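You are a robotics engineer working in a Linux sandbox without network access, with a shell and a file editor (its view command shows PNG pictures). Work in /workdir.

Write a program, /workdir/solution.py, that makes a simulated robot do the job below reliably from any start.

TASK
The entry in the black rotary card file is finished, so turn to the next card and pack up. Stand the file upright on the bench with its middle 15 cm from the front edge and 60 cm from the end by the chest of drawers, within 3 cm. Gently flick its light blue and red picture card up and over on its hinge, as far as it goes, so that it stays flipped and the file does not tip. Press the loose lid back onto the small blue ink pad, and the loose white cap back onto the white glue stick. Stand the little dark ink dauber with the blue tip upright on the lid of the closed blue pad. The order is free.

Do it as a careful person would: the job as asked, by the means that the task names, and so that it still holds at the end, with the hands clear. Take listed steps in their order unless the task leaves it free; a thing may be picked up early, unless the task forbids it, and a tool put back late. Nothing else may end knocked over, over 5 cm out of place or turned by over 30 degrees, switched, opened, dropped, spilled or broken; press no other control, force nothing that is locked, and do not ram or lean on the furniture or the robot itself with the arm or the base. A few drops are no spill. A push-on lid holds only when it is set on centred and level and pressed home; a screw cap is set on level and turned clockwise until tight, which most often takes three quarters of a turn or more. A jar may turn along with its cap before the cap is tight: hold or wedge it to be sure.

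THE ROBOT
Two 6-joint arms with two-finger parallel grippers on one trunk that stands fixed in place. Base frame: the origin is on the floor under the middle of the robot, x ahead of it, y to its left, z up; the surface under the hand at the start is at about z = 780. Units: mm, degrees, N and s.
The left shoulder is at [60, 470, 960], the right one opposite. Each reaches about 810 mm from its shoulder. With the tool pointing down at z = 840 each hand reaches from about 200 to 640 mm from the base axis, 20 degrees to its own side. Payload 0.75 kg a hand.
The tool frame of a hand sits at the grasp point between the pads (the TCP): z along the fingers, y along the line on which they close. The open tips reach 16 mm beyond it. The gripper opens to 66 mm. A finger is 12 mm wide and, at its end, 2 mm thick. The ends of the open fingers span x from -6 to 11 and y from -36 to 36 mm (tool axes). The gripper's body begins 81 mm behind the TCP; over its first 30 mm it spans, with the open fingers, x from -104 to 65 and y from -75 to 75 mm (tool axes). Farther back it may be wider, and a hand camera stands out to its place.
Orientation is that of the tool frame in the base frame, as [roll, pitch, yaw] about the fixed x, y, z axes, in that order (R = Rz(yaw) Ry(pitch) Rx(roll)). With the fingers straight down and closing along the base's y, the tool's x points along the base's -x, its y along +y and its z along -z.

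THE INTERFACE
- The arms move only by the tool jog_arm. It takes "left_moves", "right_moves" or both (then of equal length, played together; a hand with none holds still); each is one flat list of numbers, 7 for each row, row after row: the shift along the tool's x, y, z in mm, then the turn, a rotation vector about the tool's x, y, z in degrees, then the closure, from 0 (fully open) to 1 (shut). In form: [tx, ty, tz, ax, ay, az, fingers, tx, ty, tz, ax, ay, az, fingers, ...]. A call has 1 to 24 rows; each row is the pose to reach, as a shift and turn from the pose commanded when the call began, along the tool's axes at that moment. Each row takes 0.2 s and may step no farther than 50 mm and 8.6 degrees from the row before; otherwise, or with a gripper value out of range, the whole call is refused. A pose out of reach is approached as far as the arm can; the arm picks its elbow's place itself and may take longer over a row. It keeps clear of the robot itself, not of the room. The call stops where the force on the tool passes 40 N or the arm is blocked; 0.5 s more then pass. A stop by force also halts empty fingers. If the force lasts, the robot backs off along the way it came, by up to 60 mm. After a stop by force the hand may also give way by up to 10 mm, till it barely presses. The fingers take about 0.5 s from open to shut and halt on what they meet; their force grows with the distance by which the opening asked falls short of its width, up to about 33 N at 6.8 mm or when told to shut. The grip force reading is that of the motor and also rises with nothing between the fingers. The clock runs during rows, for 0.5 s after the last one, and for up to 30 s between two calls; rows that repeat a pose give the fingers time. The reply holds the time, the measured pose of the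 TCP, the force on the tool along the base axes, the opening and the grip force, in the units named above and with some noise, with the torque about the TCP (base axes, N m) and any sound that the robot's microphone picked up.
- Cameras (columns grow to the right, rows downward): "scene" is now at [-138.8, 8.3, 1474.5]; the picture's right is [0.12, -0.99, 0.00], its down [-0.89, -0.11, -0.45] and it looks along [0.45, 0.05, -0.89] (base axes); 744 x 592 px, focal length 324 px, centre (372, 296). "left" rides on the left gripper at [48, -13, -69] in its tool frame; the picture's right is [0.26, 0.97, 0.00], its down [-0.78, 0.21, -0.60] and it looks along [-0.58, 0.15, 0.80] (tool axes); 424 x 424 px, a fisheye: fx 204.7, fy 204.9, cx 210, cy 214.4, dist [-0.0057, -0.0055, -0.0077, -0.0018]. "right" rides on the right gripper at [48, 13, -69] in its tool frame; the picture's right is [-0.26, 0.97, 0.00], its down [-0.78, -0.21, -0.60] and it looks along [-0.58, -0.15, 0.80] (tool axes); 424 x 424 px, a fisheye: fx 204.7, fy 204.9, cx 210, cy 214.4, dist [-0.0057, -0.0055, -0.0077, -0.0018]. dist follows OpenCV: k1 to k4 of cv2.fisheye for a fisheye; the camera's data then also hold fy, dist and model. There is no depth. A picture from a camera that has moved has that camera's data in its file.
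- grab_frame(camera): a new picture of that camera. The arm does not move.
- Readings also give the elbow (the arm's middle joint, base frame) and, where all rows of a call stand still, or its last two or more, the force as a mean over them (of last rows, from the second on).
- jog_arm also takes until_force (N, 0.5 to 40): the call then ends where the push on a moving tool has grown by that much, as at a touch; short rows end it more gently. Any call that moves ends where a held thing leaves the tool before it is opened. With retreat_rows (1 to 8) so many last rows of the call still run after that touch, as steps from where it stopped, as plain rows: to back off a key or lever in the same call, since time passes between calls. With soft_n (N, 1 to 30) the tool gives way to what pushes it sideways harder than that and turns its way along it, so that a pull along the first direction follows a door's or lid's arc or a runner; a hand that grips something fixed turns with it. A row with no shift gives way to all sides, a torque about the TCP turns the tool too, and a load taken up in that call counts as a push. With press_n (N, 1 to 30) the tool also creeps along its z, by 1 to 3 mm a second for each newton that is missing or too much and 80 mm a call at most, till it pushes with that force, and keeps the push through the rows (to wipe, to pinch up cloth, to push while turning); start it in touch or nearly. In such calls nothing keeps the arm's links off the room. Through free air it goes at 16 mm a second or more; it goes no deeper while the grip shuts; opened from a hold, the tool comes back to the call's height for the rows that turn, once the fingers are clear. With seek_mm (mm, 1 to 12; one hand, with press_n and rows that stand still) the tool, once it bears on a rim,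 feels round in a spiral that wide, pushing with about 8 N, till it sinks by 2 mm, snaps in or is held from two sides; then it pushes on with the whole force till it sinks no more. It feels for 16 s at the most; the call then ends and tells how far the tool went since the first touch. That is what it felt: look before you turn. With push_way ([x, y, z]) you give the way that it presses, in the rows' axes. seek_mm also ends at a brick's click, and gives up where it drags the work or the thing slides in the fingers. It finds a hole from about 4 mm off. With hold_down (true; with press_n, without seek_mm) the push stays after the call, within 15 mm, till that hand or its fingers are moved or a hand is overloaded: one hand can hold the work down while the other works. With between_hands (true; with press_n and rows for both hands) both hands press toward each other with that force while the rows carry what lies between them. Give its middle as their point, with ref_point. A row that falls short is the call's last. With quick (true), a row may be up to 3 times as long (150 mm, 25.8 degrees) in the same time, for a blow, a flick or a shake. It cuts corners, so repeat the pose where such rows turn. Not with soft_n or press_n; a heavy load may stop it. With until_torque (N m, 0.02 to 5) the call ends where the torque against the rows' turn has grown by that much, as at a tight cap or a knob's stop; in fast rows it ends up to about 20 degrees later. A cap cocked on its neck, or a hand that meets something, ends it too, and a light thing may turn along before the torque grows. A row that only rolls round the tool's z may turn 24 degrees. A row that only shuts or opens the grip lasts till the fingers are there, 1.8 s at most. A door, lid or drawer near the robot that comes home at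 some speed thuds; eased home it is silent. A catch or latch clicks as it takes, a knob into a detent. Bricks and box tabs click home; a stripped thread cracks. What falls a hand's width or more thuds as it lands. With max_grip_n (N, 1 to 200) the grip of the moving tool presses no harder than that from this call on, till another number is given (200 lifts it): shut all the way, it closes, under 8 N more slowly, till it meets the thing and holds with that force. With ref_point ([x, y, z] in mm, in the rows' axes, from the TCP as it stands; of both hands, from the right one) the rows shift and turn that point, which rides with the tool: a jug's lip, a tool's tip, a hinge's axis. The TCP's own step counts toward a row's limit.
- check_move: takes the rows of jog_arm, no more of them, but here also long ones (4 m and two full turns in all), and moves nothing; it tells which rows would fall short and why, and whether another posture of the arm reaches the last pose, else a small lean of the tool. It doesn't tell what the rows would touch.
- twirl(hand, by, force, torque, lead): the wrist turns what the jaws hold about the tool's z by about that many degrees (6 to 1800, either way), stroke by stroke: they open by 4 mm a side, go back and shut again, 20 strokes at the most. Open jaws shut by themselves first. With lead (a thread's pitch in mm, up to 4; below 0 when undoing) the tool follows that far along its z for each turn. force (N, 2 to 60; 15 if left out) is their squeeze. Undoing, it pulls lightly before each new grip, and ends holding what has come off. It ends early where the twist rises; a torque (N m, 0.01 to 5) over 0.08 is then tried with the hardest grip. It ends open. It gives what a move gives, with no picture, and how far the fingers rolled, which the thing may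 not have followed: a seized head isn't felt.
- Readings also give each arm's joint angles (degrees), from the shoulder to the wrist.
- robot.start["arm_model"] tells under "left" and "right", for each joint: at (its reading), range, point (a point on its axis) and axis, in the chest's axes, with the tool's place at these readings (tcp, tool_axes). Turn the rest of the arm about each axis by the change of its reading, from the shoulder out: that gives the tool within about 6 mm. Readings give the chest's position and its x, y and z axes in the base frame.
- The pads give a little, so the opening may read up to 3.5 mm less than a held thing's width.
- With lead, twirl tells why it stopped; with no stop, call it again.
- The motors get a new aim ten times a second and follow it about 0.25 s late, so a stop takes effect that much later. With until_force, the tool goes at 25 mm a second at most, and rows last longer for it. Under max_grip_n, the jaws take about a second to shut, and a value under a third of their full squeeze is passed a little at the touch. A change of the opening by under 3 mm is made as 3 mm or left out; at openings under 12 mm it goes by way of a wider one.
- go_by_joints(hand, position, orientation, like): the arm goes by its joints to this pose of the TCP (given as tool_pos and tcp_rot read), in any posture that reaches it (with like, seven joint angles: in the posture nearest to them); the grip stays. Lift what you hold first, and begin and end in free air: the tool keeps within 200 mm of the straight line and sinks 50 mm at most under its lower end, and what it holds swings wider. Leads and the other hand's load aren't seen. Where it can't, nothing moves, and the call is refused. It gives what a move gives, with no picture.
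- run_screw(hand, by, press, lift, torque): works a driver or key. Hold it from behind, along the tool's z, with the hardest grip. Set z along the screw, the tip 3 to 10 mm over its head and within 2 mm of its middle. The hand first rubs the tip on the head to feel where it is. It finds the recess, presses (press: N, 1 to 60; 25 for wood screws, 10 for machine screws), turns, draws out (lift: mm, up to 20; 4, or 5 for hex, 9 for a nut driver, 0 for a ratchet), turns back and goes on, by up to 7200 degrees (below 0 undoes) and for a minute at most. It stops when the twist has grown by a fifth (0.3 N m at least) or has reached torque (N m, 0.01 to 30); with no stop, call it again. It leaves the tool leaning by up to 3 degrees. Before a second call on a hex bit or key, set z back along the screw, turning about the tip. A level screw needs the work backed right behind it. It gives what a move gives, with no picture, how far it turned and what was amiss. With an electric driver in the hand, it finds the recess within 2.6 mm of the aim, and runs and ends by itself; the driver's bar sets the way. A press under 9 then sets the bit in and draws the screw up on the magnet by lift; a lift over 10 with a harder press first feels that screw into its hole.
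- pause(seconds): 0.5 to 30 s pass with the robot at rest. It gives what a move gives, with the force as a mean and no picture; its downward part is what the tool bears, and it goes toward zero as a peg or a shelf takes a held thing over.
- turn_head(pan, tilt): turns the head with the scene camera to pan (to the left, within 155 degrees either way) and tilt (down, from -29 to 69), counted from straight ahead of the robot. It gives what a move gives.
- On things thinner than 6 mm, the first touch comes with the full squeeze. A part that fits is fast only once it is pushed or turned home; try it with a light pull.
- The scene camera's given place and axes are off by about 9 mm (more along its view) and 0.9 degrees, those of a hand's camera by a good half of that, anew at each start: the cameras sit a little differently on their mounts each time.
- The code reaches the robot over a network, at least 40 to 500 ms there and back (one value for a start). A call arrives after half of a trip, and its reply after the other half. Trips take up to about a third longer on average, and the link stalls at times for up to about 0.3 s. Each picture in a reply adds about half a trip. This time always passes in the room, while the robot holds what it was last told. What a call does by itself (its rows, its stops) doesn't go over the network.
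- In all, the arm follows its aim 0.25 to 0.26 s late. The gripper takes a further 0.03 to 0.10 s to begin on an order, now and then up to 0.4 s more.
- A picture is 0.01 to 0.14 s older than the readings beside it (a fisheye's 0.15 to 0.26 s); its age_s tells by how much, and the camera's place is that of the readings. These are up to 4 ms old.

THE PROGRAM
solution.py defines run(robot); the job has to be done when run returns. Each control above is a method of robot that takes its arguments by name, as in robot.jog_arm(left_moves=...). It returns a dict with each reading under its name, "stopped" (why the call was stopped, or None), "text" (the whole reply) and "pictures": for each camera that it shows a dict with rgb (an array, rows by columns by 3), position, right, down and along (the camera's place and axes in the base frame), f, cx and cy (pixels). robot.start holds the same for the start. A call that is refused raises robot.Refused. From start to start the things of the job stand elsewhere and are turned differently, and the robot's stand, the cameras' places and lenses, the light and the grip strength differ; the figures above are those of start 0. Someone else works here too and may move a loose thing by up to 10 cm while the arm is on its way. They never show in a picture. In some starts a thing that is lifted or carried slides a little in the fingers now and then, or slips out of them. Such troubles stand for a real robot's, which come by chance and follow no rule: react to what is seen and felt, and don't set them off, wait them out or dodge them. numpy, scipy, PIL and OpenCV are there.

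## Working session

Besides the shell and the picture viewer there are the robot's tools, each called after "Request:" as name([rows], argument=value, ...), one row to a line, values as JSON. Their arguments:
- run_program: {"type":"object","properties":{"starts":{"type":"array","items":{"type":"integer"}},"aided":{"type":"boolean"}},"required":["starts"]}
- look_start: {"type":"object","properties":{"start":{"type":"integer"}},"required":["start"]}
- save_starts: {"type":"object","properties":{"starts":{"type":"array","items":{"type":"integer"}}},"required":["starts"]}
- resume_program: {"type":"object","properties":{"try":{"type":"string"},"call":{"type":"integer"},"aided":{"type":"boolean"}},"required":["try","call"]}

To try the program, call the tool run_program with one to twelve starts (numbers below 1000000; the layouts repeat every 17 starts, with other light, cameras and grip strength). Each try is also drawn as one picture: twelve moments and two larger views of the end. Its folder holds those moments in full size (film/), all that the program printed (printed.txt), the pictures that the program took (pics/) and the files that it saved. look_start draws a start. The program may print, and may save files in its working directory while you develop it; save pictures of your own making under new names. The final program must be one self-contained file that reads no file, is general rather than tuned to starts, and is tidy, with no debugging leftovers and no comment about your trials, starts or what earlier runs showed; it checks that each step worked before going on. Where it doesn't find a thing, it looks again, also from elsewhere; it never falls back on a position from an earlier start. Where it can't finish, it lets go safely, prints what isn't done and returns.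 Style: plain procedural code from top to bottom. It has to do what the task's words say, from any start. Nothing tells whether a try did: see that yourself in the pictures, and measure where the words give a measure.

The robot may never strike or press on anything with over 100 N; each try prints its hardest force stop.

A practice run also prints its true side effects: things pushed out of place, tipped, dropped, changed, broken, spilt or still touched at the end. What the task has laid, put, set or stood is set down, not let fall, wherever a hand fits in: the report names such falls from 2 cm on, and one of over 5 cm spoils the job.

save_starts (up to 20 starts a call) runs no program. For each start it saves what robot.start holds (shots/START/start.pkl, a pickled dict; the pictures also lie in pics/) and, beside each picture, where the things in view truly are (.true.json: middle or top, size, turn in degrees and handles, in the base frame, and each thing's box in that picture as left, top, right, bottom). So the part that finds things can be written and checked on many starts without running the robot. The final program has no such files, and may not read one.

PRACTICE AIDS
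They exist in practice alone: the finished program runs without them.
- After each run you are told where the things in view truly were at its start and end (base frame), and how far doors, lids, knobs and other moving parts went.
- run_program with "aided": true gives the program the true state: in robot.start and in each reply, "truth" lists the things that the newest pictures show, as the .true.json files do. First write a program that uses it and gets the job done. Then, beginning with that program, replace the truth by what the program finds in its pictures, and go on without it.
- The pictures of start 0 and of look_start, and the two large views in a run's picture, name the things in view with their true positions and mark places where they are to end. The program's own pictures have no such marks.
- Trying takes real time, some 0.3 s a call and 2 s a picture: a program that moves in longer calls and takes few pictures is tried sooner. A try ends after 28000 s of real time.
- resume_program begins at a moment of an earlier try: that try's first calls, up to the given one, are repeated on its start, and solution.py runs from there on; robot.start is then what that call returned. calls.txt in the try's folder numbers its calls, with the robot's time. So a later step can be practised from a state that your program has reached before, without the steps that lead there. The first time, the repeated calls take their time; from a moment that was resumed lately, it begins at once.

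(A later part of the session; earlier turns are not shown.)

View /workdir/v/chk.png

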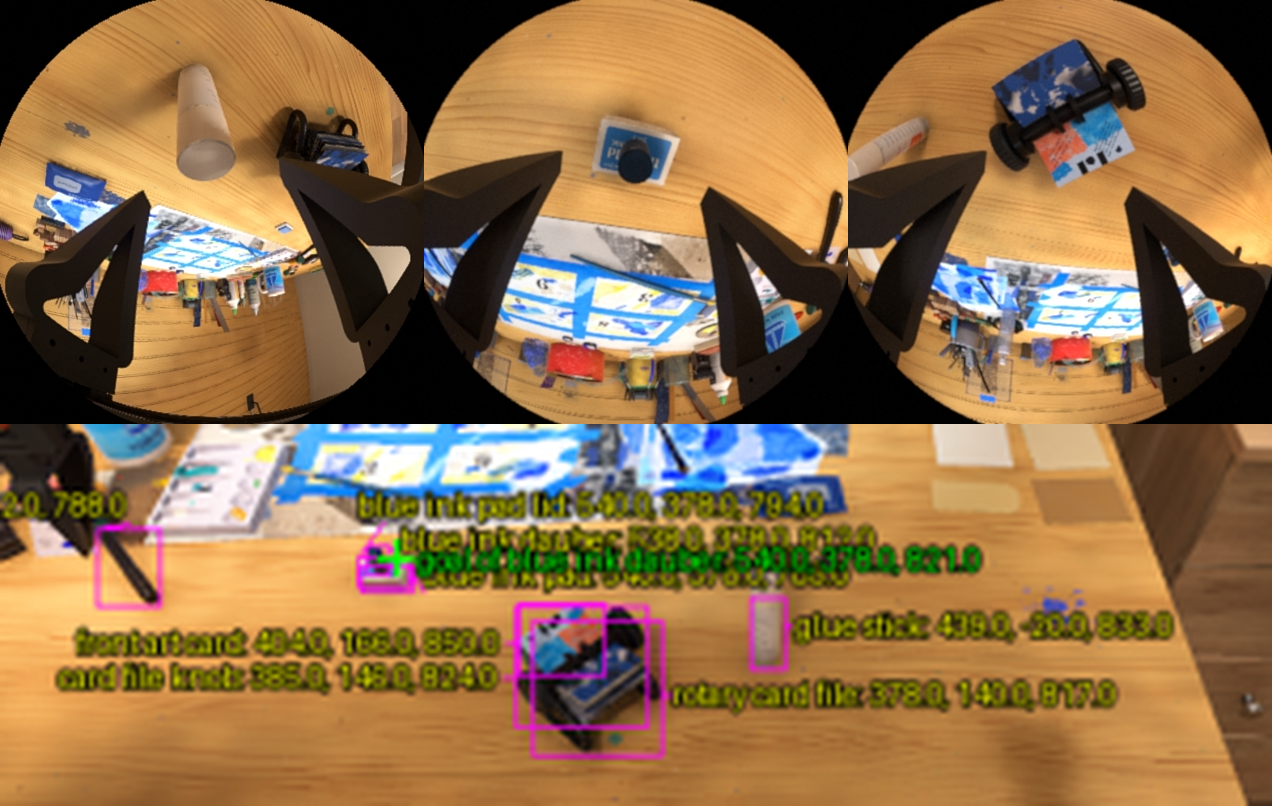

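Request:
run_program(starts=[151,153,154,155,156,2001,3002,4003,5004,6005,7006,8007])

```text
start 151: the program ran to its end; ended at 399 s after 169 calls; force stops 0; side effects: none; picture: runs/023_start151/film.png
truly, at the start (base frame, mm): rotary card file middle [474.0, -66.0, 817.0], turned -134.0 degrees; bench front strip top [360.0, 280.0, 780.0], turned -90.0 degrees; front art card middle [461.0, -54.0, 846.0], turned to 0.0 degrees (shut 0.0, open -138.0); blue ink pad middle [511.0, 158.0, 786.0], turned -143.0 degrees; glue stick middle [463.0, -243.0, 833.0], turned -77.0 degrees; blue ink dauber middle [354.0, 225.0, 793.0], turned 142.0 degrees; blue ink pad lid middle [400.0, 220.0, 785.0], turned -90.0 degrees; glue stick cap middle [380.0, -170.0, 797.0], turned -90.0 degrees; back art card middle [500.0, -91.0, 851.0], turned to -0.0 degrees (shut 0.0, open 138.0); card file knob middle [482.0, -74.0, 824.0], turned to -0.0 degrees (shut 0.0, open 360.0); wet wipes pack middle [667.0, -162.0, 788.0], turned -84.0 degrees; manila tag middle [675.0, -365.0, 780.0], turned -94.0 degrees; white paper sheet middle [759.0, -70.0, 781.0], its own corners [[691.0, 26.0, 782.0], [711.0, -157.0, 780.0], [829.0, -174.0, 780.0], [805.0, 25.0, 782.0]], 100% lying open
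truly, at the end (base frame, mm): rotary card file middle [373.0, 56.0, 817.0], turned -76.0 degrees; bench front strip top [360.0, 280.0, 780.0], turned -90.0 degrees; front art card middle [408.0, 65.0, 851.0], turned to -138.0 degrees (shut 0.0, open -138.0); blue ink pad middle [511.0, 158.0, 786.0], turned -143.0 degrees; glue stick middle [463.0, -243.0, 833.0], turned -76.0 degrees; blue ink dauber middle [512.0, 158.0, 812.0], turned -122.0 degrees; blue ink pad lid middle [511.0, 158.0, 794.0], turned -144.0 degrees; glue stick cap middle [463.0, -243.0, 886.0], turned -107.0 degrees; black marker middle [553.0, 552.0, 788.0], turned -137.0 degrees; ochre paint tube cap middle [613.0, 610.0, 799.0], turned 118.0 degrees
truly, parts that move: front art card turns from 0 (shut) to -138 (open) degrees: 0 at the start, -138 to 0 on the way, -138 at the end; back art card turns from 0 (shut) to 138 (open) degrees: -0 at the start, -0 to -0 on the way, -0 at the end; card file knob turns from 0 (shut) to 360 (open) degrees: -0 at the start, -6 to 0.9 on the way, -6 at the end; water mister pump slides from 0 (shut) to 6 (open) mm: -0 at the start, -0 to -0 on the way, -0 at the end; punch button slides from 0 (shut) to 4 (open) mm: -0 at the start, -0 to -0 on the way, -0 at the end
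All done.

start 153: the program ran to its end; ended at 349 s after 166 calls; force stops 0; side effects: none; picture: runs/023_start153/film.png
truly, at the start (base frame, mm): rotary card file middle [454.0, -18.0, 817.0], turned 103.0 degrees; bench front strip top [360.0, 280.0, 780.0], turned -90.0 degrees; front art card middle [471.0, -14.0, 846.0], turned to 0.0 degrees (shut 0.0, open -138.0); blue ink pad middle [528.0, 213.0, 786.0], turned 83.0 degrees; glue stick middle [563.0, -268.0, 833.0], turned -42.0 degrees; blue ink dauber middle [396.0, 367.0, 793.0], turned 31.0 degrees; blue ink pad lid middle [400.0, 220.0, 785.0], turned -90.0 degrees; back art card middle [419.0, -26.0, 851.0], turned to -0.0 degrees (shut 0.0, open 138.0); card file knob middle [443.0, -20.0, 824.0], turned to -0.0 degrees (shut 0.0, open 360.0); glue stick cap middle [380.0, -170.0, 797.0], turned -90.0 degrees
truly, at the end (base frame, mm): rotary card file middle [379.0, 54.0, 817.0], turned 149.0 degrees; bench front strip top [360.0, 280.0, 780.0], turned -90.0 degrees; front art card middle [361.0, 24.0, 852.0], turned to -138.0 degrees (shut 0.0, open -138.0); blue ink pad middle [527.0, 213.0, 786.0], turned 83.0 degrees; glue stick middle [562.0, -269.0, 833.0], turned -42.0 degrees; blue ink dauber middle [527.0, 213.0, 812.0], turned 129.0 degrees; blue ink pad lid middle [527.0, 213.0, 794.0], turned -97.0 degrees; glue stick cap middle [562.0, -269.0, 886.0], turned -119.0 degrees; black marker middle [553.0, 552.0, 788.0], turned -137.0 degrees; ochre paint tube cap middle [613.0, 610.0, 799.0], turned 118.0 degrees
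truly, parts that move: front art card turns from 0 (shut) to -138 (open) degrees: 0 at the start, -138 to 0 on the way, -138 at the end; back art card turns from 0 (shut) to 138 (open) degrees: -0 at the start, -0 to -0 on the way, -0 at the end; card file knob turns from 0 (shut) to 360 (open) degrees: -0 at the start, -3 to 1.1 on the way, -3 at the end; water mister pump slides from 0 (shut) to 6 (open) mm: -0 at the start, -0 to -0 on the way, -0 at the end; punch button slides from 0 (shut) to 4 (open) mm: -0 at the start, -0 to -0 on the way, -0 at the end
All done.

start 154: the program ran to its end; ended at 328 s after 161 calls; force stops 0; side effects: none; picture: runs/023_start154/film.png
truly, at the start (base frame, mm): rotary card file middle [422.0, 6.0, 817.0], turned -114.0 degrees; bench front strip top [360.0, 330.0, 780.0], turned -90.0 degrees; front art card middle [406.0, 13.0, 846.0], turned to 0.0 degrees (shut 0.0, open -138.0); blue ink pad middle [458.0, 383.0, 786.0], turned -103.0 degrees; glue stick middle [514.0, -95.0, 833.0], turned -175.0 degrees; blue ink dauber middle [457.0, 485.0, 793.0], turned -96.0 degrees; blue ink pad lid middle [400.0, 270.0, 785.0], turned -90.0 degrees; back art card middle [455.0, -9.0, 851.0], turned to -0.0 degrees (shut 0.0, open 138.0); card file knob middle [432.0, 1.0, 824.0], turned to -0.0 degrees (shut 0.0, open 360.0); glue stick cap middle [380.0, -120.0, 797.0], turned -90.0 degrees; bottom tape strip middle [688.0, 313.0, 783.0], turned -90.0 degrees; round paintbrush middle [682.0, 392.0, 787.0], turned 75.0 degrees; wet wipes pack middle [667.0, -112.0, 788.0], turned -84.0 degrees; centre tape strip middle [776.0, 312.0, 782.0], turned -90.0 degrees; painted card sheet middle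 [771.0, 306.0, 782.0], turned -90.0 degrees; black marker middle [553.0, 602.0, 788.0], turned -137.0 degrees
truly, at the end (base frame, mm): rotary card file middle [380.0, 97.0, 817.0], turned -58.0 degrees; bench front strip top [360.0, 330.0, 780.0], turned -90.0 degrees; front art card middle [411.0, 116.0, 852.0], turned to -138.0 degrees (shut 0.0, open -138.0); blue ink pad middle [458.0, 384.0, 786.0], turned -103.0 degrees; glue stick middle [514.0, -96.0, 833.0], turned -175.0 degrees; blue ink dauber middle [458.0, 382.0, 812.0], turned -110.0 degrees; blue ink pad lid middle [458.0, 384.0, 794.0], turned -103.0 degrees; black marker middle [553.0, 602.0, 788.0], turned -137.0 degrees; back art card middle [411.0, 116.0, 849.0], turned to -0.0 degrees (shut 0.0, open 138.0); card file knob middle [389.0, 102.0, 824.0], turned to -4.2 degrees (shut 0.0, open 360.0)
truly, parts that move: front art card turns from 0 (shut) to -138 (open) degrees: 0 at the start, -138 to 0 on the way, -138 at the end; back art card turns from 0 (shut) to 138 (open) degrees: -0 at the start, -0 to -0 on the way, -0 at the end; card file knob turns from 0 (shut) to 360 (open) degrees: -0 at the start, -4.2 to 0.2 on the way, -4.2 at the end; water mister pump slides from 0 (shut) to 6 (open) mm: -0 at the start, -0 to -0 on the way, -0 at the end
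All done.

start 155: the program ran to its end; ended at 428 s after 193 calls; force stops 0; side effects: none; picture: runs/023_start155/film.png
truly, at the start (base frame, mm): rotary card file middle [566.0, -169.0, 817.0], turned -87.0 degrees; bench front strip top [360.0, 280.0, 780.0], turned -90.0 degrees; front art card middle [548.0, -170.0, 846.0], turned to 0.0 degrees (shut 0.0, open -138.0); blue ink pad middle [520.0, 233.0, 786.0], turned -133.0 degrees; glue stick middle [480.0, -134.0, 833.0], turned -105.0 degrees; blue ink dauber middle [325.0, 281.0, 793.0], turned 46.0 degrees; blue ink pad lid middle [400.0, 220.0, 785.0], turned -90.0 degrees; glue stick cap middle [380.0, -170.0, 797.0], turned -90.0 degrees; card file knob middle [577.0, -168.0, 824.0], turned to -0.0 degrees (shut 0.0, open 360.0); back art card middle [602.0, -166.0, 851.0], turned to -0.0 degrees (shut 0.0, open 138.0); bottom tape strip middle [688.0, 263.0, 783.0], turned -90.0 degrees
truly, at the end (base frame, mm): rotary card file middle [380.0, 50.0, 817.0], turned -76.0 degrees; bench front strip top [360.0, 280.0, 780.0], turned -90.0 degrees; front art card middle [415.0, 59.0, 852.0], turned to -138.0 degrees (shut 0.0, open -138.0); blue ink pad middle [521.0, 233.0, 786.0], turned -133.0 degrees; glue stick middle [480.0, -134.0, 833.0], turned -104.0 degrees; blue ink dauber middle [521.0, 234.0, 812.0], turned 153.0 degrees; blue ink pad lid middle [521.0, 233.0, 794.0], turned -133.0 degrees; black marker middle [553.0, 552.0, 788.0], turned -137.0 degrees; glue stick cap middle [480.0, -134.0, 886.0], turned -76.0 degrees
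truly, parts that move: front art card turns from 0 (shut) to -138 (open) degrees: 0 at the start, -138 to 0 on the way, -138 at the end; card file knob turns from 0 (shut) to 360 (open) degrees: -0 at the start, -3.6 to 0.2 on the way, -3.6 at the end; back art card turns from 0 (shut) to 138 (open) degrees: -0 at the start, -0 to -0 on the way, -0 at the end; water mister pump slides from 0 (shut) to 6 (open) mm: -0 at the start, -0 to -0 on the way, -0 at the end
Setback: the right arm was stopped: stopped in row 6 (right hand): the held thing left the tool; the commanded pose is now the measured one
All done.

start 156: the program ran to its end; ended at 394 s after 164 calls; force stops 0; side effects: none; picture: runs/023_start156/film.png
truly, at the start (base frame, mm): rotary card file middle [567.0, 73.0, 817.0], turned -7.0 degrees; bench front strip top [410.0, 330.0, 780.0], turned -90.0 degrees; front art card middle [564.0, 55.0, 846.0], turned to 0.0 degrees (shut 0.0, open -138.0); blue ink pad middle [591.0, 250.0, 786.0], turned -85.0 degrees; glue stick middle [492.0, -293.0, 833.0], turned -100.0 degrees; blue ink dauber middle [438.0, 381.0, 793.0], turned -175.0 degrees; blue ink pad lid middle [450.0, 270.0, 785.0], turned -90.0 degrees; back art card middle [571.0, 109.0, 851.0], turned to -0.0 degrees (shut 0.0, open 138.0); card file knob middle [568.0, 84.0, 824.0], turned to -0.0 degrees (shut 0.0, open 360.0); glue stick cap middle [430.0, -120.0, 797.0], turned -90.0 degrees
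truly, at the end (base frame, mm): rotary card file middle [427.0, 99.0, 817.0], turned -60.0 degrees; bench front strip top [410.0, 330.0, 780.0], turned -90.0 degrees; front art card middle [458.0, 117.0, 852.0], turned to -138.0 degrees (shut 0.0, open -138.0); blue ink pad middle [591.0, 250.0, 786.0], turned -85.0 degrees; glue stick middle [492.0, -293.0, 833.0], turned -100.0 degrees; blue ink dauber middle [593.0, 250.0, 812.0], turned 145.0 degrees; blue ink pad lid middle [591.0, 250.0, 794.0], turned -85.0 degrees; glue stick cap middle [492.0, -293.0, 886.0], turned -105.0 degrees; black marker middle [603.0, 602.0, 788.0], turned -137.0 degrees; card file knob middle [436.0, 104.0, 824.0], turned to -3.8 degrees (shut 0.0, open 360.0)
truly, parts that move: front art card turns from 0 (shut) to -138 (open) degrees: 0 at the start, -138 to 0 on the way, -138 at the end; back art card turns from 0 (shut) to 138 (open) degrees: -0 at the start, -0 to -0 on the way, -0 at the end; card file knob turns from 0 (shut) to 360 (open) degrees: -0 at the start, -3.8 to 1.6 on the way, -3.8 at the end
All done.

start 2001: the program ran to its end; ended at 449 s after 191 calls; force stops 0; side effects: none; picture: runs/023_start2001/film.png
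truly, at the start (base frame, mm): rotary card file middle [512.0, 8.0, 817.0], turned 67.0 degrees; bench front strip top [360.0, 280.0, 780.0], turned -90.0 degrees; front art card middle [529.0, 1.0, 846.0], turned to 0.0 degrees (shut 0.0, open -138.0); blue ink pad middle [458.0, 201.0, 786.0], turned -77.0 degrees; glue stick middle [583.0, -163.0, 833.0], turned 96.0 degrees; blue ink dauber middle [402.0, 319.0, 793.0], turned -59.0 degrees; blue ink pad lid middle [400.0, 220.0, 785.0], turned -90.0 degrees; glue stick cap middle [380.0, -170.0, 797.0], turned -90.0 degrees; back art card middle [479.0, 22.0, 851.0], turned to -0.0 degrees (shut 0.0, open 138.0); card file knob middle [502.0, 12.0, 824.0], turned to -0.0 degrees (shut 0.0, open 360.0)
truly, at the end (base frame, mm): rotary card file middle [377.0, 48.0, 817.0], turned 16.0 degrees; bench front strip top [360.0, 280.0, 780.0], turned -90.0 degrees; front art card middle [367.0, 83.0, 851.0], turned to -138.0 degrees (shut 0.0, open -138.0); blue ink pad middle [448.0, 127.0, 786.0], turned -80.0 degrees; glue stick middle [590.0, -174.0, 833.0], turned 99.0 degrees; blue ink dauber middle [448.0, 126.0, 812.0], turned 11.0 degrees; blue ink pad lid middle [448.0, 127.0, 794.0], turned 100.0 degrees; black marker middle [553.0, 552.0, 788.0], turned -137.0 degrees; glue stick cap middle [590.0, -174.0, 886.0], turned -41.0 degrees; back art card middle [367.0, 84.0, 849.0], turned to -0.0 degrees (shut 0.0, open 138.0); ochre paint tube cap middle [613.0, 610.0, 799.0], turned 118.0 degrees
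truly, parts that move: front art card turns from 0 (shut) to -138 (open) degrees: 0 at the start, -138 to 0 on the way, -138 at the end; back art card turns from 0 (shut) to 138 (open) degrees: -0 at the start, -0 to -0 on the way, -0 at the end; card file knob turns from 0 (shut) to 360 (open) degrees: -0 at the start, -5.4 to 0.1 on the way, -5.4 at the end; water mister pump slides from 0 (shut) to 6 (open) mm: -0 at the start, -0 to -0 on the way, -0 at the end
Setback: the pad is out of this hand's reach
All done.

start 3002: the program ran to its end; ended at 452 s after 201 calls; force stops 0; side effects: none; picture: runs/023_start3002/film.png
truly, at the start (base frame, mm): rotary card file middle [473.0, 23.0, 817.0], turned -30.0 degrees; bench front strip top [360.0, 280.0, 780.0], turned -90.0 degrees; front art card middle [464.0, 8.0, 846.0], turned to 0.0 degrees (shut 0.0, open -138.0); blue ink pad middle [531.0, 189.0, 786.0], turned 23.0 degrees; glue stick middle [512.0, -350.0, 833.0], turned 177.0 degrees; blue ink dauber middle [364.0, 293.0, 793.0], turned 79.0 degrees; blue ink pad lid middle [400.0, 220.0, 785.0], turned -90.0 degrees; back art card middle [491.0, 55.0, 851.0], turned to -0.0 degrees (shut 0.0, open 138.0); card file knob middle [479.0, 33.0, 824.0], turned to -0.0 degrees (shut 0.0, open 360.0); glue stick cap middle [380.0, -170.0, 797.0], turned -90.0 degrees; bottom tape strip middle [688.0, 263.0, 783.0], turned -90.0 degrees
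truly, at the end (base frame, mm): rotary card file middle [381.0, 49.0, 817.0], turned -74.0 degrees; bench front strip top [360.0, 280.0, 780.0], turned -90.0 degrees; front art card middle [415.0, 59.0, 853.0], turned to -138.0 degrees (shut 0.0, open -138.0); blue ink pad middle [534.0, 188.0, 786.0], turned 23.0 degrees; glue stick middle [511.0, -350.0, 833.0], turned 178.0 degrees; blue ink dauber middle [533.0, 187.0, 812.0], turned -115.0 degrees; blue ink pad lid middle [534.0, 188.0, 794.0], turned 23.0 degrees; glue stick cap middle [511.0, -350.0, 886.0], turned -121.0 degrees; black marker middle [553.0, 552.0, 788.0], turned -137.0 degrees; ochre paint tube cap middle [613.0, 610.0, 799.0], turned 118.0 degrees
truly, parts that move: front art card turns from 0 (shut) to -138 (open) degrees: 0 at the start, -138 to 0 on the way, -138 at the end; back art card turns from 0 (shut) to 138 (open) degrees: -0 at the start, -0 to -0 on the way, -0 at the end; card file knob turns from 0 (shut) to 360 (open) degrees: -0 at the start, -1.9 to 0.1 on the way, -1.9 at the end; water mister pump slides from 0 (shut) to 6 (open) mm: -0 at the start, -0 to -0 on the way, -0 at the end
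Setback: the dauber does not stand on the middle of the lid
All done.

start 4003: the program ran to its end; ended at 406 s after 170 calls; force stops 0; side effects: none; picture: runs/023_start4003/film.png
truly, at the start (base frame, mm): rotary card file middle [436.0, -25.0, 817.0], turned 134.0 degrees; bench front strip top [360.0, 330.0, 780.0], turned -90.0 degrees; front art card middle [449.0, -13.0, 846.0], turned to 0.0 degrees (shut 0.0, open -138.0); blue ink pad middle [499.0, 188.0, 786.0], turned 66.0 degrees; glue stick middle [498.0, -304.0, 833.0], turned -40.0 degrees; blue ink dauber middle [448.0, 390.0, 793.0], turned 44.0 degrees; blue ink pad lid middle [400.0, 270.0, 785.0], turned -90.0 degrees; back art card middle [410.0, -50.0, 851.0], turned to -0.0 degrees (shut 0.0, open 138.0); glue stick cap middle [380.0, -120.0, 797.0], turned -90.0 degrees; card file knob middle [428.0, -33.0, 824.0], turned to -0.0 degrees (shut 0.0, open 360.0)
truly, at the end (base frame, mm): rotary card file middle [379.0, 105.0, 817.0], turned 135.0 degrees; bench front strip top [360.0, 330.0, 780.0], turned -90.0 degrees; front art card middle [354.0, 80.0, 852.0], turned to -138.0 degrees (shut 0.0, open -138.0); blue ink pad middle [498.0, 190.0, 786.0], turned 66.0 degrees; glue stick middle [497.0, -304.0, 833.0], turned -40.0 degrees; blue ink dauber middle [497.0, 191.0, 812.0], turned 20.0 degrees; blue ink pad lid middle [498.0, 190.0, 794.0], turned -114.0 degrees; glue stick cap middle [497.0, -304.0, 886.0], turned -121.0 degrees; black marker middle [553.0, 602.0, 788.0], turned -137.0 degrees; back art card middle [353.0, 79.0, 849.0], turned to -0.0 degrees (shut 0.0, open 138.0); card file knob middle [372.0, 98.0, 824.0], turned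 to -3.7 degrees (shut 0.0, open 360.0)
truly, parts that move: front art card turns from 0 (shut) to -138 (open) degrees: 0 at the start, -138 to 0 on the way, -138 at the end; back art card turns from 0 (shut) to 138 (open) degrees: -0 at the start, -0 to -0 on the way, -0 at the end; card file knob turns from 0 (shut) to 360 (open) degrees: -0 at the start, -3.7 to -0 on the way, -3.7 at the end; water mister pump slides from 0 (shut) to 6 (open) mm: -0 at the start, -0 to -0 on the way, -0 at the end
All done.

start 5004: the program ran to its end; ended at 452 s after 182 calls; force stops 0; side effects: none; picture: runs/023_start5004/film.png
truly, at the start (base frame, mm): rotary card file middle [458.0, -100.0, 817.0], turned 0.0 degrees; bench front strip top [360.0, 280.0, 780.0], turned -90.0 degrees; front art card middle [458.0, -118.0, 846.0], turned to 0.0 degrees (shut 0.0, open -138.0); blue ink pad middle [473.0, 116.0, 786.0], turned 95.0 degrees; glue stick middle [499.0, -312.0, 833.0], turned 123.0 degrees; blue ink dauber middle [364.0, 306.0, 793.0], turned -86.0 degrees; blue ink pad lid middle [400.0, 220.0, 785.0], turned -90.0 degrees; glue stick cap middle [380.0, -170.0, 797.0], turned -90.0 degrees; back art card middle [458.0, -64.0, 851.0], turned to -0.0 degrees (shut 0.0, open 138.0); card file knob middle [458.0, -89.0, 824.0], turned to -0.0 degrees (shut 0.0, open 360.0); wet wipes pack middle [667.0, -161.0, 788.0], turned -84.0 degrees; bottom tape strip middle [688.0, 263.0, 783.0], turned -90.0 degrees
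truly, at the end (base frame, mm): rotary card file middle [382.0, 54.0, 817.0], turned -77.0 degrees; bench front strip top [360.0, 280.0, 780.0], turned -90.0 degrees; front art card middle [417.0, 63.0, 851.0], turned to -138.0 degrees (shut 0.0, open -138.0); blue ink pad middle [473.0, 117.0, 786.0], turned 95.0 degrees; glue stick middle [505.0, -334.0, 833.0], turned 125.0 degrees; blue ink dauber middle [474.0, 117.0, 812.0], turned 6.0 degrees; blue ink pad lid middle [473.0, 117.0, 794.0], turned 95.0 degrees; glue stick cap middle [505.0, -334.0, 886.0], turned -142.0 degrees; black marker middle [553.0, 552.0, 788.0], turned -137.0 degrees; ochre paint tube cap middle [613.0, 610.0, 799.0], turned 118.0 degrees
truly, parts that move: front art card turns from 0 (shut) to -138 (open) degrees: 0 at the start, -138 to 0 on the way, -138 at the end; back art card turns from 0 (shut) to 138 (open) degrees: -0 at the start, -0 to -0 on the way, -0 at the end; card file knob turns from 0 (shut) to 360 (open) degrees: -0 at the start, -5.2 to 0.9 on the way, -5.2 at the end; water mister pump slides from 0 (shut) to 6 (open) mm: -0 at the start, -0 to -0 on the way, -0 at the end; punch button slides from 0 (shut) to 4 (open) mm: -0 at the start, -0 to -0 on the way, -0 at the end
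All done.

start 6005: the program ran to its end; ended at 388 s after 166 calls; force stops 0; side effects: none; picture: runs/023_start6005/film.png
truly, at the start (base frame, mm): rotary card file middle [488.0, -3.0, 817.0], turned -153.0 degrees; bench front strip top [360.0, 330.0, 780.0], turned -90.0 degrees; front art card middle [480.0, 13.0, 846.0], turned to 0.0 degrees (shut 0.0, open -138.0); blue ink pad middle [410.0, 362.0, 786.0], turned 39.0 degrees; glue stick middle [466.0, -153.0, 833.0], turned -77.0 degrees; blue ink dauber middle [445.0, 425.0, 793.0], turned -101.0 degrees; blue ink pad lid middle [400.0, 270.0, 785.0], turned -90.0 degrees; glue stick cap middle [380.0, -120.0, 797.0], turned -90.0 degrees; back art card middle [505.0, -35.0, 851.0], turned to -0.0 degrees (shut 0.0, open 138.0); card file knob middle [494.0, -13.0, 824.0], turned to -0.0 degrees (shut 0.0, open 360.0); bottom tape strip middle [688.0, 313.0, 783.0], turned -90.0 degrees; wet wipes pack middle [667.0, -112.0, 788.0], turned -84.0 degrees; round paintbrush middle [682.0, 392.0, 787.0], turned 75.0 degrees; centre tape strip middle [776.0, 312.0, 782.0], turned -90.0 degrees; manila tag middle [675.0, -315.0, 780.0], turned -94.0 degrees; painted card sheet middle [771.0, 306.0, 782.0], turned -90.0 degrees
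truly, at the end (base frame, mm): rotary card file middle [382.0, 98.0, 817.0], turned 150.0 degrees; bench front strip top [360.0, 330.0, 780.0], turned -90.0 degrees; front art card middle [364.0, 67.0, 852.0], turned to -138.0 degrees (shut 0.0, open -138.0); blue ink pad middle [410.0, 362.0, 786.0], turned 39.0 degrees; glue stick middle [466.0, -153.0, 833.0], turned -77.0 degrees; blue ink dauber middle [410.0, 361.0, 812.0], turned -108.0 degrees; blue ink pad lid middle [410.0, 362.0, 794.0], turned -141.0 degrees; glue stick cap middle [466.0, -153.0, 886.0], turned -108.0 degrees; black marker middle [553.0, 602.0, 788.0], turned -137.0 degrees
truly, parts that move: front art card turns from 0 (shut) to -138 (open) degrees: 0 at the start, -138 to 0 on the way, -138 at the end; back art card turns from 0 (shut) to 138 (open) degrees: -0 at the start, -0 to -0 on the way, -0 at the end; card file knob turns from 0 (shut) to 360 (open) degrees: -0 at the start, -4.7 to 1.1 on the way, -4.7 at the end; water mister pump slides from 0 (shut) to 6 (open) mm: -0 at the start, -0 to -0 on the way, -0 at the end
All done.

start 7006: the program ran to its end; ended at 439 s after 201 calls; force stops 2, the hardest at 40 N; side effects: none; picture: runs/023_start7006/film.png
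truly, at the start (base frame, mm): rotary card file middle [566.0, -169.0, 817.0], turned -87.0 degrees; bench front strip top [360.0, 280.0, 780.0], turned -90.0 degrees; front art card middle [548.0, -170.0, 846.0], turned to 0.0 degrees (shut 0.0, open -138.0); blue ink pad middle [520.0, 233.0, 786.0], turned -133.0 degrees; glue stick middle [480.0, -134.0, 833.0], turned -105.0 degrees; blue ink dauber middle [325.0, 281.0, 793.0], turned 46.0 degrees; blue ink pad lid middle [400.0, 220.0, 785.0], turned -90.0 degrees; glue stick cap middle [380.0, -170.0, 797.0], turned -90.0 degrees; back art card middle [602.0, -166.0, 851.0], turned to -0.0 degrees (shut 0.0, open 138.0); card file knob middle [577.0, -168.0, 824.0], turned to -0.0 degrees (shut 0.0, open 360.0); wet wipes pack middle [667.0, -161.0, 788.0], turned -84.0 degrees; bottom tape strip middle [688.0, 263.0, 783.0], turned -90.0 degrees
truly, at the end (base frame, mm): rotary card file middle [378.0, 52.0, 817.0], turned -75.0 degrees; bench front strip top [360.0, 280.0, 780.0], turned -90.0 degrees; front art card middle [412.0, 62.0, 852.0], turned to -138.0 degrees (shut 0.0, open -138.0); blue ink pad middle [521.0, 233.0, 786.0], turned -133.0 degrees; glue stick middle [480.0, -134.0, 833.0], turned -104.0 degrees; blue ink dauber middle [521.0, 233.0, 812.0], turned 152.0 degrees; blue ink pad lid middle [521.0, 233.0, 794.0], turned -134.0 degrees; black marker middle [553.0, 552.0, 788.0], turned -137.0 degrees; glue stick cap middle [480.0, -134.0, 886.0], turned -90.0 degrees
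truly, parts that move: front art card turns from 0 (shut) to -138 (open) degrees: 0 at the start, -138 to 0 on the way, -138 at the end; back art card turns from 0 (shut) to 138 (open) degrees: -0 at the start, -0 to -0 on the way, -0 at the end; card file knob turns from 0 (shut) to 360 (open) degrees: -0 at the start, -4.8 to 0.3 on the way, -4.8 at the end; water mister pump slides from 0 (shut) to 6 (open) mm: -0 at the start, -0 to -0 on the way, -0 at the end
Setback: the right arm was stopped: stopped in row 3 (right hand): the force on the tool passed its limit at 40 N (the readings are from after the stop); the commanded pose is now the measured one
Setback: the right arm was stopped: stopped in row 5 (right hand): the force on the tool passed its limit at 40 N (the readings are from after the stop); the commanded pose is now the measured one
All done.

start 8007: the program ran to its end; ended at 351 s after 166 calls; force stops 0; side effects: none; picture: runs/023_start8007/film.png
truly, at the start (base frame, mm): rotary card file middle [454.0, -18.0, 817.0], turned 103.0 degrees; bench front strip top [360.0, 280.0, 780.0], turned -90.0 degrees; front art card middle [471.0, -14.0, 846.0], turned to 0.0 degrees (shut 0.0, open -138.0); blue ink pad middle [528.0, 213.0, 786.0], turned 83.0 degrees; glue stick middle [563.0, -268.0, 833.0], turned -42.0 degrees; blue ink dauber middle [396.0, 367.0, 793.0], turned 31.0 degrees; blue ink pad lid middle [400.0, 220.0, 785.0], turned -90.0 degrees; back art card middle [419.0, -26.0, 851.0], turned to -0.0 degrees (shut 0.0, open 138.0); glue stick cap middle [380.0, -170.0, 797.0], turned -90.0 degrees; card file knob middle [443.0, -20.0, 824.0], turned to -0.0 degrees (shut 0.0, open 360.0);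 wet wipes pack middle [667.0, -161.0, 788.0], turned -84.0 degrees
truly, at the end (base frame, mm): rotary card file middle [382.0, 53.0, 817.0], turned 149.0 degrees; bench front strip top [360.0, 280.0, 780.0], turned -90.0 degrees; front art card middle [363.0, 22.0, 852.0], turned to -138.0 degrees (shut 0.0, open -138.0); blue ink pad middle [528.0, 214.0, 786.0], turned 84.0 degrees; glue stick middle [563.0, -268.0, 833.0], turned -42.0 degrees; blue ink dauber middle [529.0, 214.0, 812.0], turned 129.0 degrees; blue ink pad lid middle [528.0, 214.0, 794.0], turned -96.0 degrees; glue stick cap middle [563.0, -268.0, 886.0], turned -96.0 degrees; black marker middle [553.0, 552.0, 788.0], turned -137.0 degrees; ochre paint tube cap middle [613.0, 610.0, 799.0], turned 118.0 degrees
truly, parts that move: front art card turns from 0 (shut) to -138 (open) degrees: 0 at the start, -138 to 0 on the way, -138 at the end; back art card turns from 0 (shut) to 138 (open) degrees: -0 at the start, -0 to -0 on the way, -0 at the end; card file knob turns from 0 (shut) to 360 (open) degrees: -0 at the start, -4.8 to -0 on the way, -4.8 at the end; water mister pump slides from 0 (shut) to 6 (open) mm: -0 at the start, -0 to -0 on the way, -0 at the end; punch button slides from 0 (shut) to 4 (open) mm: -0 at the start, -0 to -0 on the way, -0 at the end
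All done.
```

```bash
cd /workdir; for s in 5004 2001 154 3002; do echo $s; ls runs/023_start$s/pics | grep png | sed 's/.png//;s/_right/r/;s/_left/l/' | tail -n +22 | tr '\n' ' '; echo; done; cat mont.py | head -20
```

```text
5004
065r 068r 082r 088l 092l 108l 113r 115r 123r 125r 128r 130r 149r 152l 155l 159l 161l 166l 168l 182l 187l 189l 194l 196l 200l 202l 211l 215l 
2001
063l 066l 079l 085r 090r 104r 108r 110r 114r 117r 119r 121r 137r 141l 143l 149l 152l 155l 165l 167l 174l 176l 181l 183l 195l 199l 201l 206l 208l 210l 212l 220l 224l 
154
055l 057l 069l 073l 077l 093l 098r 100r 106r 108r 111r 113r 132r 137l 139l 143l 145l 148l 150l 161l 163l 165l 170l 172l 174l 176l 184l 186l 
3002
067l 069l 083l 087l 090l 103l 106l 109l 113r 115r 123r 125r 127r 130r 145r 149l 151l 155l 158l 161l 163l 174l 178l 180l 185l 187l 191l 193l 200l 208l 210l 217l 219l 221l 223l 232l 234l 
import sys, cv2, numpy as np
def mont(files, out, cols=3, sc=1.5, labels=None):
    ims=[]
    for i,f in enumerate(files):
        im=cv2.imread(f) if isinstance(f,str) else f.copy()
        im=cv2.resize(im,None,fx=sc,fy=sc,interpolation=cv2.INTER_CUBIC)
        lab = labels[i] if labels else (f.split('/')[-1] if isinstance(f,str) else str(i))
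        cv2.putText(im,lab,(5,18),0,0.55,(0,255,0),1,cv2.LINE_AA)
        ims.append(im)
    H=max(i.shape[0] for i in ims); W=max(i.shape[1] for i in ims)
    ims=[cv2.copyMakeBorder(i,0,H-i.shape[0],0,W-i.shape[1],0) for i in ims]
    while len(ims)%cols: ims.append(ims[0]*0)
    cv2.imwrite(out,np.vstack([np.hstack(ims[i:i+cols]) for i in range(0,len(ims),cols)]))
if __name__=='__main__':
    mont(sys.argv[4:],sys.argv[1],int(sys.argv[2]),float(sys.argv[3]))
```

```bash
cd /workdir; A=runs/023_start5004/pics; B=runs/023_start2001/pics; python mont.py v/chk.png 4 0.75 $A/125_right.png $A/128_right.png $A/130_right.png $A/149_right.png $B/117_right.png $B/121_right.png $B/137_right.png runs/023_start154/pics/132_right.png; sed -n 100,135p runs/023_start5004/calls.txt | awk '{printf "%s:%s%s ",$1,$2,($4=="jog_arm"?"":"*")}'; echo; sed -n 92,125p runs/023_start2001/calls.txt | awk '{printf "%s:%s%s ",$1,$2,($4=="jog_arm"?"":"*")}'
```

```text
100:275.2* 101:281.4 102:281.8* 103:284.8 104:285.2* 105:287.7 106:289.4 107:291.1 108:292.8 109:294.5 110:296.4 111:301.9 112:303.8 113:305.1 114:306.4 115:307.8 116:309.5 117:311.2 118:313.1 119:315.3 120:317.2 121:317.7* 122:322.5 123:327.6 124:328.0* 125:330.2 126:330.6* 127:332.9 128:335.0 129:336.9 130:337.3* 131:339.8 132:340.2* 133:346.4 134:352.2 135:353.3 
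92:246.4 93:246.7* 94:251.0 95:251.4* 96:254.1 97:254.4* 98:257.0 99:258.7 100:260.4 101:262.1 102:267.5 103:269.8 104:271.1 105:272.4 106:274.1 107:275.8 108:277.7 109:279.9 110:281.6 111:282.0* 112:287.8 113:292.7 114:293.1* 115:295.4 116:295.9* 117:298.4 118:300.5 119:302.1 120:303.8 121:305.7 122:306.0* 123:308.6 124:309.0* 125:311.3 
```

View /workdir/v/chk.png

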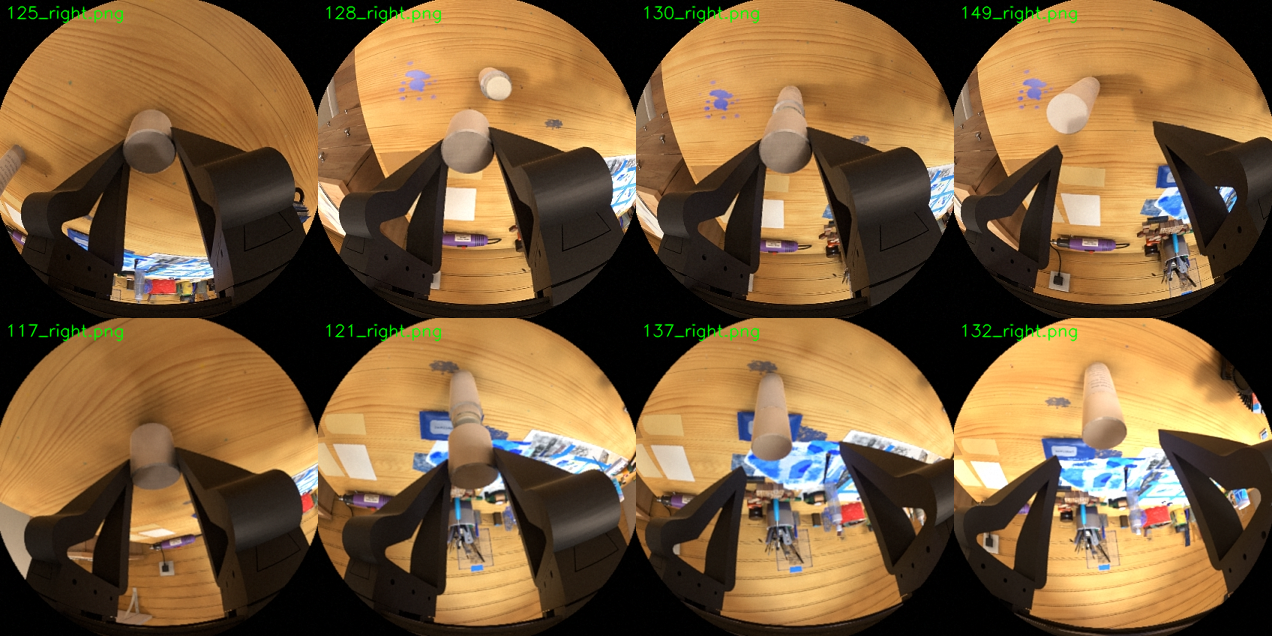

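```bash
cd /workdir; cp solution.py old/solution_022.py; echo "exec(open('/workdir/devrun.py').read())" > solution.py; cat harness.py; cat t74.py; cat t43.py | head -30
```

```text
import pickle, time, numpy as np
class Log:
    def __init__(s, robot):
        s._r = robot; s.start = robot.start; s.Refused = robot.Refused
        s._f = open('log.pkl', 'wb'); s._put('start', {}, robot.start); s.n = 0; s.last = robot.start
    def _put(s, name, kw, r):
        pickle.dump((name, kw, dict(r)), s._f); s._f.flush()
    def __getattr__(s, name):
        def call(**kw):
            r = getattr(s._r, name)(**kw); s.n += 1
            s._put(name, kw, r); s.last = r
            return r
        return call
def load(run):
    out = []
    with open(f'{run}/log.pkl', 'rb') as f:
        while True:
            try: out.append(pickle.load(f))
            except EOFError: return out
from t47 import *
def pecks(run,name='cap'):
    vs=replay2(run); L=load(run); s=''
    for k,v in enumerate(vs):
        if not v['st'] or v['hand']=='scene': continue
        h=v['hand']; held=v['st'][3][h]['held']
        if not held or held['name']!=name or BASE[name] not in v['st'][2]['things']: continue
        restore(v['st']); b=W['things'][BASE[name]]; take_readings(L[v['i']-1][2]); 
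        if norm((in_room(tool(h),held)['p']-b['p'])[:2])>8: continue
        y=heading(bearing(tool(h)[1][:,1])); F=np.column_stack([np.cross(y,UP),y,UP])
        T=v['T']; c=np.array(T[NAMES[name]]['centre'],float); tb=np.array(T[NAMES[BASE[name]]]['centre'],float)
        pose=tool(h,v['q']); relc=(placed(in_room(pose,held),UP*HZ[name])-c-(b['p']+{'cap':53,'lid':6}[name]*UP-tb))@F
        s+='\n   i%d t%d w%.1f rel%s size%s'%(v['i'],np.degrees(np.arcsin(pose[1][:,2]@F[:,0])).round(),v['width'],relc,T[NAMES[name]].get('size')); prev=None
        for n,kw,x in L[v['i']+1:vs[k+1]['i']]:
            take_readings(x); t=in_room(tool(h),held); d=(t['p']-b['p']-UP*STACKS[name][1])@F
            if prev is not None and prev[2]>12.8 and d[2]<12.8: s+=' (%.1f %.1f)>%.1f'%(*(prev-relc)[:2],d[2])
            prev=d
            if 'snap' in x.get('heard',''): s+=' SNAP %dN %s'%(x[h+'_force'][2],d); break
    print(run[-8:],s)
if __name__=='__main__':
    for run in sorted(glob.glob(f'runs/{sys.argv[1]}_*'))[int(sys.argv[2])::2]: pecks(run)
from dv import *
np.set_printoptions(precision=1)
def tr(s,i0,i1,h):
    run=s if isinstance(s,str) else f'runs/010_start{s}'
    vs=replay2(run); L=load(run)
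    for i in range(i0,i1):
        n,k,x=L[i]
        if 'clock' not in x: continue
        take_readings(x); p,R=tool(h); print(s,i,n[:4],len(k.get(h+'_moves',[]))//7,p,rotvec(R@pointing(0).T),np.array(x[h+'_force']),x[h+'_width'],x.get('heard',''))
if __name__=='__main__':
    tr(29,107,119,'right'); tr(34,106,118,'right')
```

Request:
run_program(starts=[5004,2001,3002], aided=true)

```text
start 5004: the program ran to its end; ended at 400 s after 159 calls; force stops 0; side effects: none; picture: runs/024_start5004/film.png
truly, at the start (base frame, mm): rotary card file middle [458.0, -100.0, 817.0], turned 0.0 degrees; bench front strip top [360.0, 280.0, 780.0], turned -90.0 degrees; front art card middle [458.0, -118.0, 846.0], turned to 0.0 degrees (shut 0.0, open -138.0); blue ink pad middle [473.0, 116.0, 786.0], turned 95.0 degrees; glue stick middle [499.0, -312.0, 833.0], turned 123.0 degrees; blue ink dauber middle [364.0, 306.0, 793.0], turned -86.0 degrees; blue ink pad lid middle [400.0, 220.0, 785.0], turned -90.0 degrees; glue stick cap middle [380.0, -170.0, 797.0], turned -90.0 degrees; back art card middle [458.0, -64.0, 851.0], turned to -0.0 degrees (shut 0.0, open 138.0); card file knob middle [458.0, -89.0, 824.0], turned to -0.0 degrees (shut 0.0, open 360.0); wet wipes pack middle [667.0, -161.0, 788.0], turned -84.0 degrees; bottom tape strip middle [688.0, 263.0, 783.0], turned -90.0 degrees
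truly, at the end (base frame, mm): rotary card file middle [382.0, 51.0, 817.0], turned 18.0 degrees; bench front strip top [360.0, 280.0, 780.0], turned -90.0 degrees; front art card middle [371.0, 85.0, 852.0], turned to -138.0 degrees (shut 0.0, open -138.0); blue ink pad middle [472.0, 116.0, 786.0], turned 95.0 degrees; glue stick middle [499.0, -312.0, 833.0], turned 123.0 degrees; blue ink dauber middle [472.0, 115.0, 812.0], turned 9.0 degrees; blue ink pad lid middle [472.0, 116.0, 794.0], turned 95.0 degrees; glue stick cap middle [499.0, -312.0, 886.0], turned -127.0 degrees; black marker middle [553.0, 552.0, 788.0], turned -137.0 degrees; back art card middle [371.0, 86.0, 849.0], turned to -0.0 degrees (shut 0.0, open 138.0); ochre paint tube cap middle [613.0, 610.0, 799.0], turned 118.0 degrees
truly, parts that move: front art card turns from 0 (shut) to -138 (open) degrees: 0 at the start, -138 to 0 on the way, -138 at the end; back art card turns from 0 (shut) to 138 (open) degrees: -0 at the start, -0 to -0 on the way, -0 at the end; card file knob turns from 0 (shut) to 360 (open) degrees: -0 at the start, -4.8 to -0 on the way, -4.8 at the end; water mister pump slides from 0 (shut) to 6 (open) mm: -0 at the start, -0 to -0 on the way, -0 at the end; punch button slides from 0 (shut) to 4 (open) mm: -0 at the start, -0 to -0 on the way, -0 at the end
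All done.

start 2001: the program ran to its end; ended at 398 s after 169 calls; force stops 0; side effects: none; picture: runs/024_start2001/film.png
truly, at the start (base frame, mm): rotary card file middle [512.0, 8.0, 817.0], turned 67.0 degrees; bench front strip top [360.0, 280.0, 780.0], turned -90.0 degrees; front art card middle [529.0, 1.0, 846.0], turned to 0.0 degrees (shut 0.0, open -138.0); blue ink pad middle [458.0, 201.0, 786.0], turned -77.0 degrees; glue stick middle [583.0, -163.0, 833.0], turned 96.0 degrees; blue ink dauber middle [402.0, 319.0, 793.0], turned -59.0 degrees; blue ink pad lid middle [400.0, 220.0, 785.0], turned -90.0 degrees; glue stick cap middle [380.0, -170.0, 797.0], turned -90.0 degrees; back art card middle [479.0, 22.0, 851.0], turned to -0.0 degrees (shut 0.0, open 138.0); card file knob middle [502.0, 12.0, 824.0], turned to -0.0 degrees (shut 0.0, open 360.0)
truly, at the end (base frame, mm): rotary card file middle [377.0, 47.0, 817.0], turned 16.0 degrees; bench front strip top [360.0, 280.0, 780.0], turned -90.0 degrees; front art card middle [367.0, 81.0, 851.0], turned to -138.0 degrees (shut 0.0, open -138.0); blue ink pad middle [459.0, 202.0, 786.0], turned -77.0 degrees; glue stick middle [583.0, -164.0, 833.0], turned 96.0 degrees; blue ink dauber middle [459.0, 202.0, 812.0], turned -56.0 degrees; blue ink pad lid middle [459.0, 202.0, 794.0], turned -77.0 degrees; black marker middle [553.0, 552.0, 788.0], turned -137.0 degrees; glue stick cap middle [583.0, -164.0, 886.0], turned -45.0 degrees; back art card middle [367.0, 82.0, 848.0], turned to -0.0 degrees (shut 0.0, open 138.0); ochre paint tube cap middle [613.0, 610.0, 799.0], turned 118.0 degrees
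truly, parts that move: front art card turns from 0 (shut) to -138 (open) degrees: 0 at the start, -138 to 0 on the way, -138 at the end; back art card turns from 0 (shut) to 138 (open) degrees: -0 at the start, -0 to -0 on the way, -0 at the end; card file knob turns from 0 (shut) to 360 (open) degrees: -0 at the start, -7.1 to -0 on the way, -7.1 at the end; water mister pump slides from 0 (shut) to 6 (open) mm: -0 at the start, -0 to -0 on the way, -0 at the end
All done.

start 3002: the program ran to its end; ended at 409 s after 176 calls; force stops 0; side effects: none; picture: runs/024_start3002/film.png
truly, at the start (base frame, mm): rotary card file middle [473.0, 23.0, 817.0], turned -30.0 degrees; bench front strip top [360.0, 280.0, 780.0], turned -90.0 degrees; front art card middle [464.0, 8.0, 846.0], turned to 0.0 degrees (shut 0.0, open -138.0); blue ink pad middle [531.0, 189.0, 786.0], turned 23.0 degrees; glue stick middle [512.0, -350.0, 833.0], turned 177.0 degrees; blue ink dauber middle [364.0, 293.0, 793.0], turned 79.0 degrees; blue ink pad lid middle [400.0, 220.0, 785.0], turned -90.0 degrees; back art card middle [491.0, 55.0, 851.0], turned to -0.0 degrees (shut 0.0, open 138.0); card file knob middle [479.0, 33.0, 824.0], turned to -0.0 degrees (shut 0.0, open 360.0); glue stick cap middle [380.0, -170.0, 797.0], turned -90.0 degrees; bottom tape strip middle [688.0, 263.0, 783.0], turned -90.0 degrees
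truly, at the end (base frame, mm): rotary card file middle [379.0, 50.0, 817.0], turned -75.0 degrees; bench front strip top [360.0, 280.0, 780.0], turned -90.0 degrees; front art card middle [414.0, 60.0, 852.0], turned to -138.0 degrees (shut 0.0, open -138.0); blue ink pad middle [531.0, 189.0, 786.0], turned 23.0 degrees; glue stick middle [512.0, -350.0, 833.0], turned 178.0 degrees; blue ink dauber middle [533.0, 189.0, 812.0], turned -153.0 degrees; blue ink pad lid middle [531.0, 189.0, 794.0], turned 23.0 degrees; glue stick cap middle [512.0, -350.0, 886.0], turned -122.0 degrees; black marker middle [553.0, 552.0, 788.0], turned -137.0 degrees; ochre paint tube cap middle [613.0, 610.0, 799.0], turned 118.0 degrees
truly, parts that move: front art card turns from 0 (shut) to -138 (open) degrees: 0 at the start, -138 to 0 on the way, -138 at the end; back art card turns from 0 (shut) to 138 (open) degrees: -0 at the start, -0 to -0 on the way, -0 at the end; card file knob turns from 0 (shut) to 360 (open) degrees: -0 at the start, -4.5 to 1.2 on the way, -4.5 at the end; water mister pump slides from 0 (shut) to 6 (open) mm: -0 at the start, -0 to -0 on the way, -0 at the end
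All done.
```

```bash
cd /workdir; cat > solution.py <<'EOF'
def run(robot):
    s=robot.start; print({k:s[k] for k in s if k.startswith('right') or k in('heard','stopped','clock')})
    r=robot.grab_frame(camera='right')
    print([(t['name'],t['centre'],t.get('tilt')) for t in r['truth'] if 'glue' in t['name']])
EOF
cat runs/023_start5004/pics/130_right.json | head -c 600
```

```text
{"position": [453.1, -310.1, 1001.6], "right": [0.1037, 0.9929, 0.0577], "down": [0.7963, -0.1177, 0.5934], "along": [0.596, -0.0156, -0.8028], "f": 204.7, "cx": 210.0, "cy": 214.4, "fy": 204.9, "dist": [-0.0057, -0.0055, -0.0077, -0.0018], "model": "fisheye", "age_s": 0.222}
```

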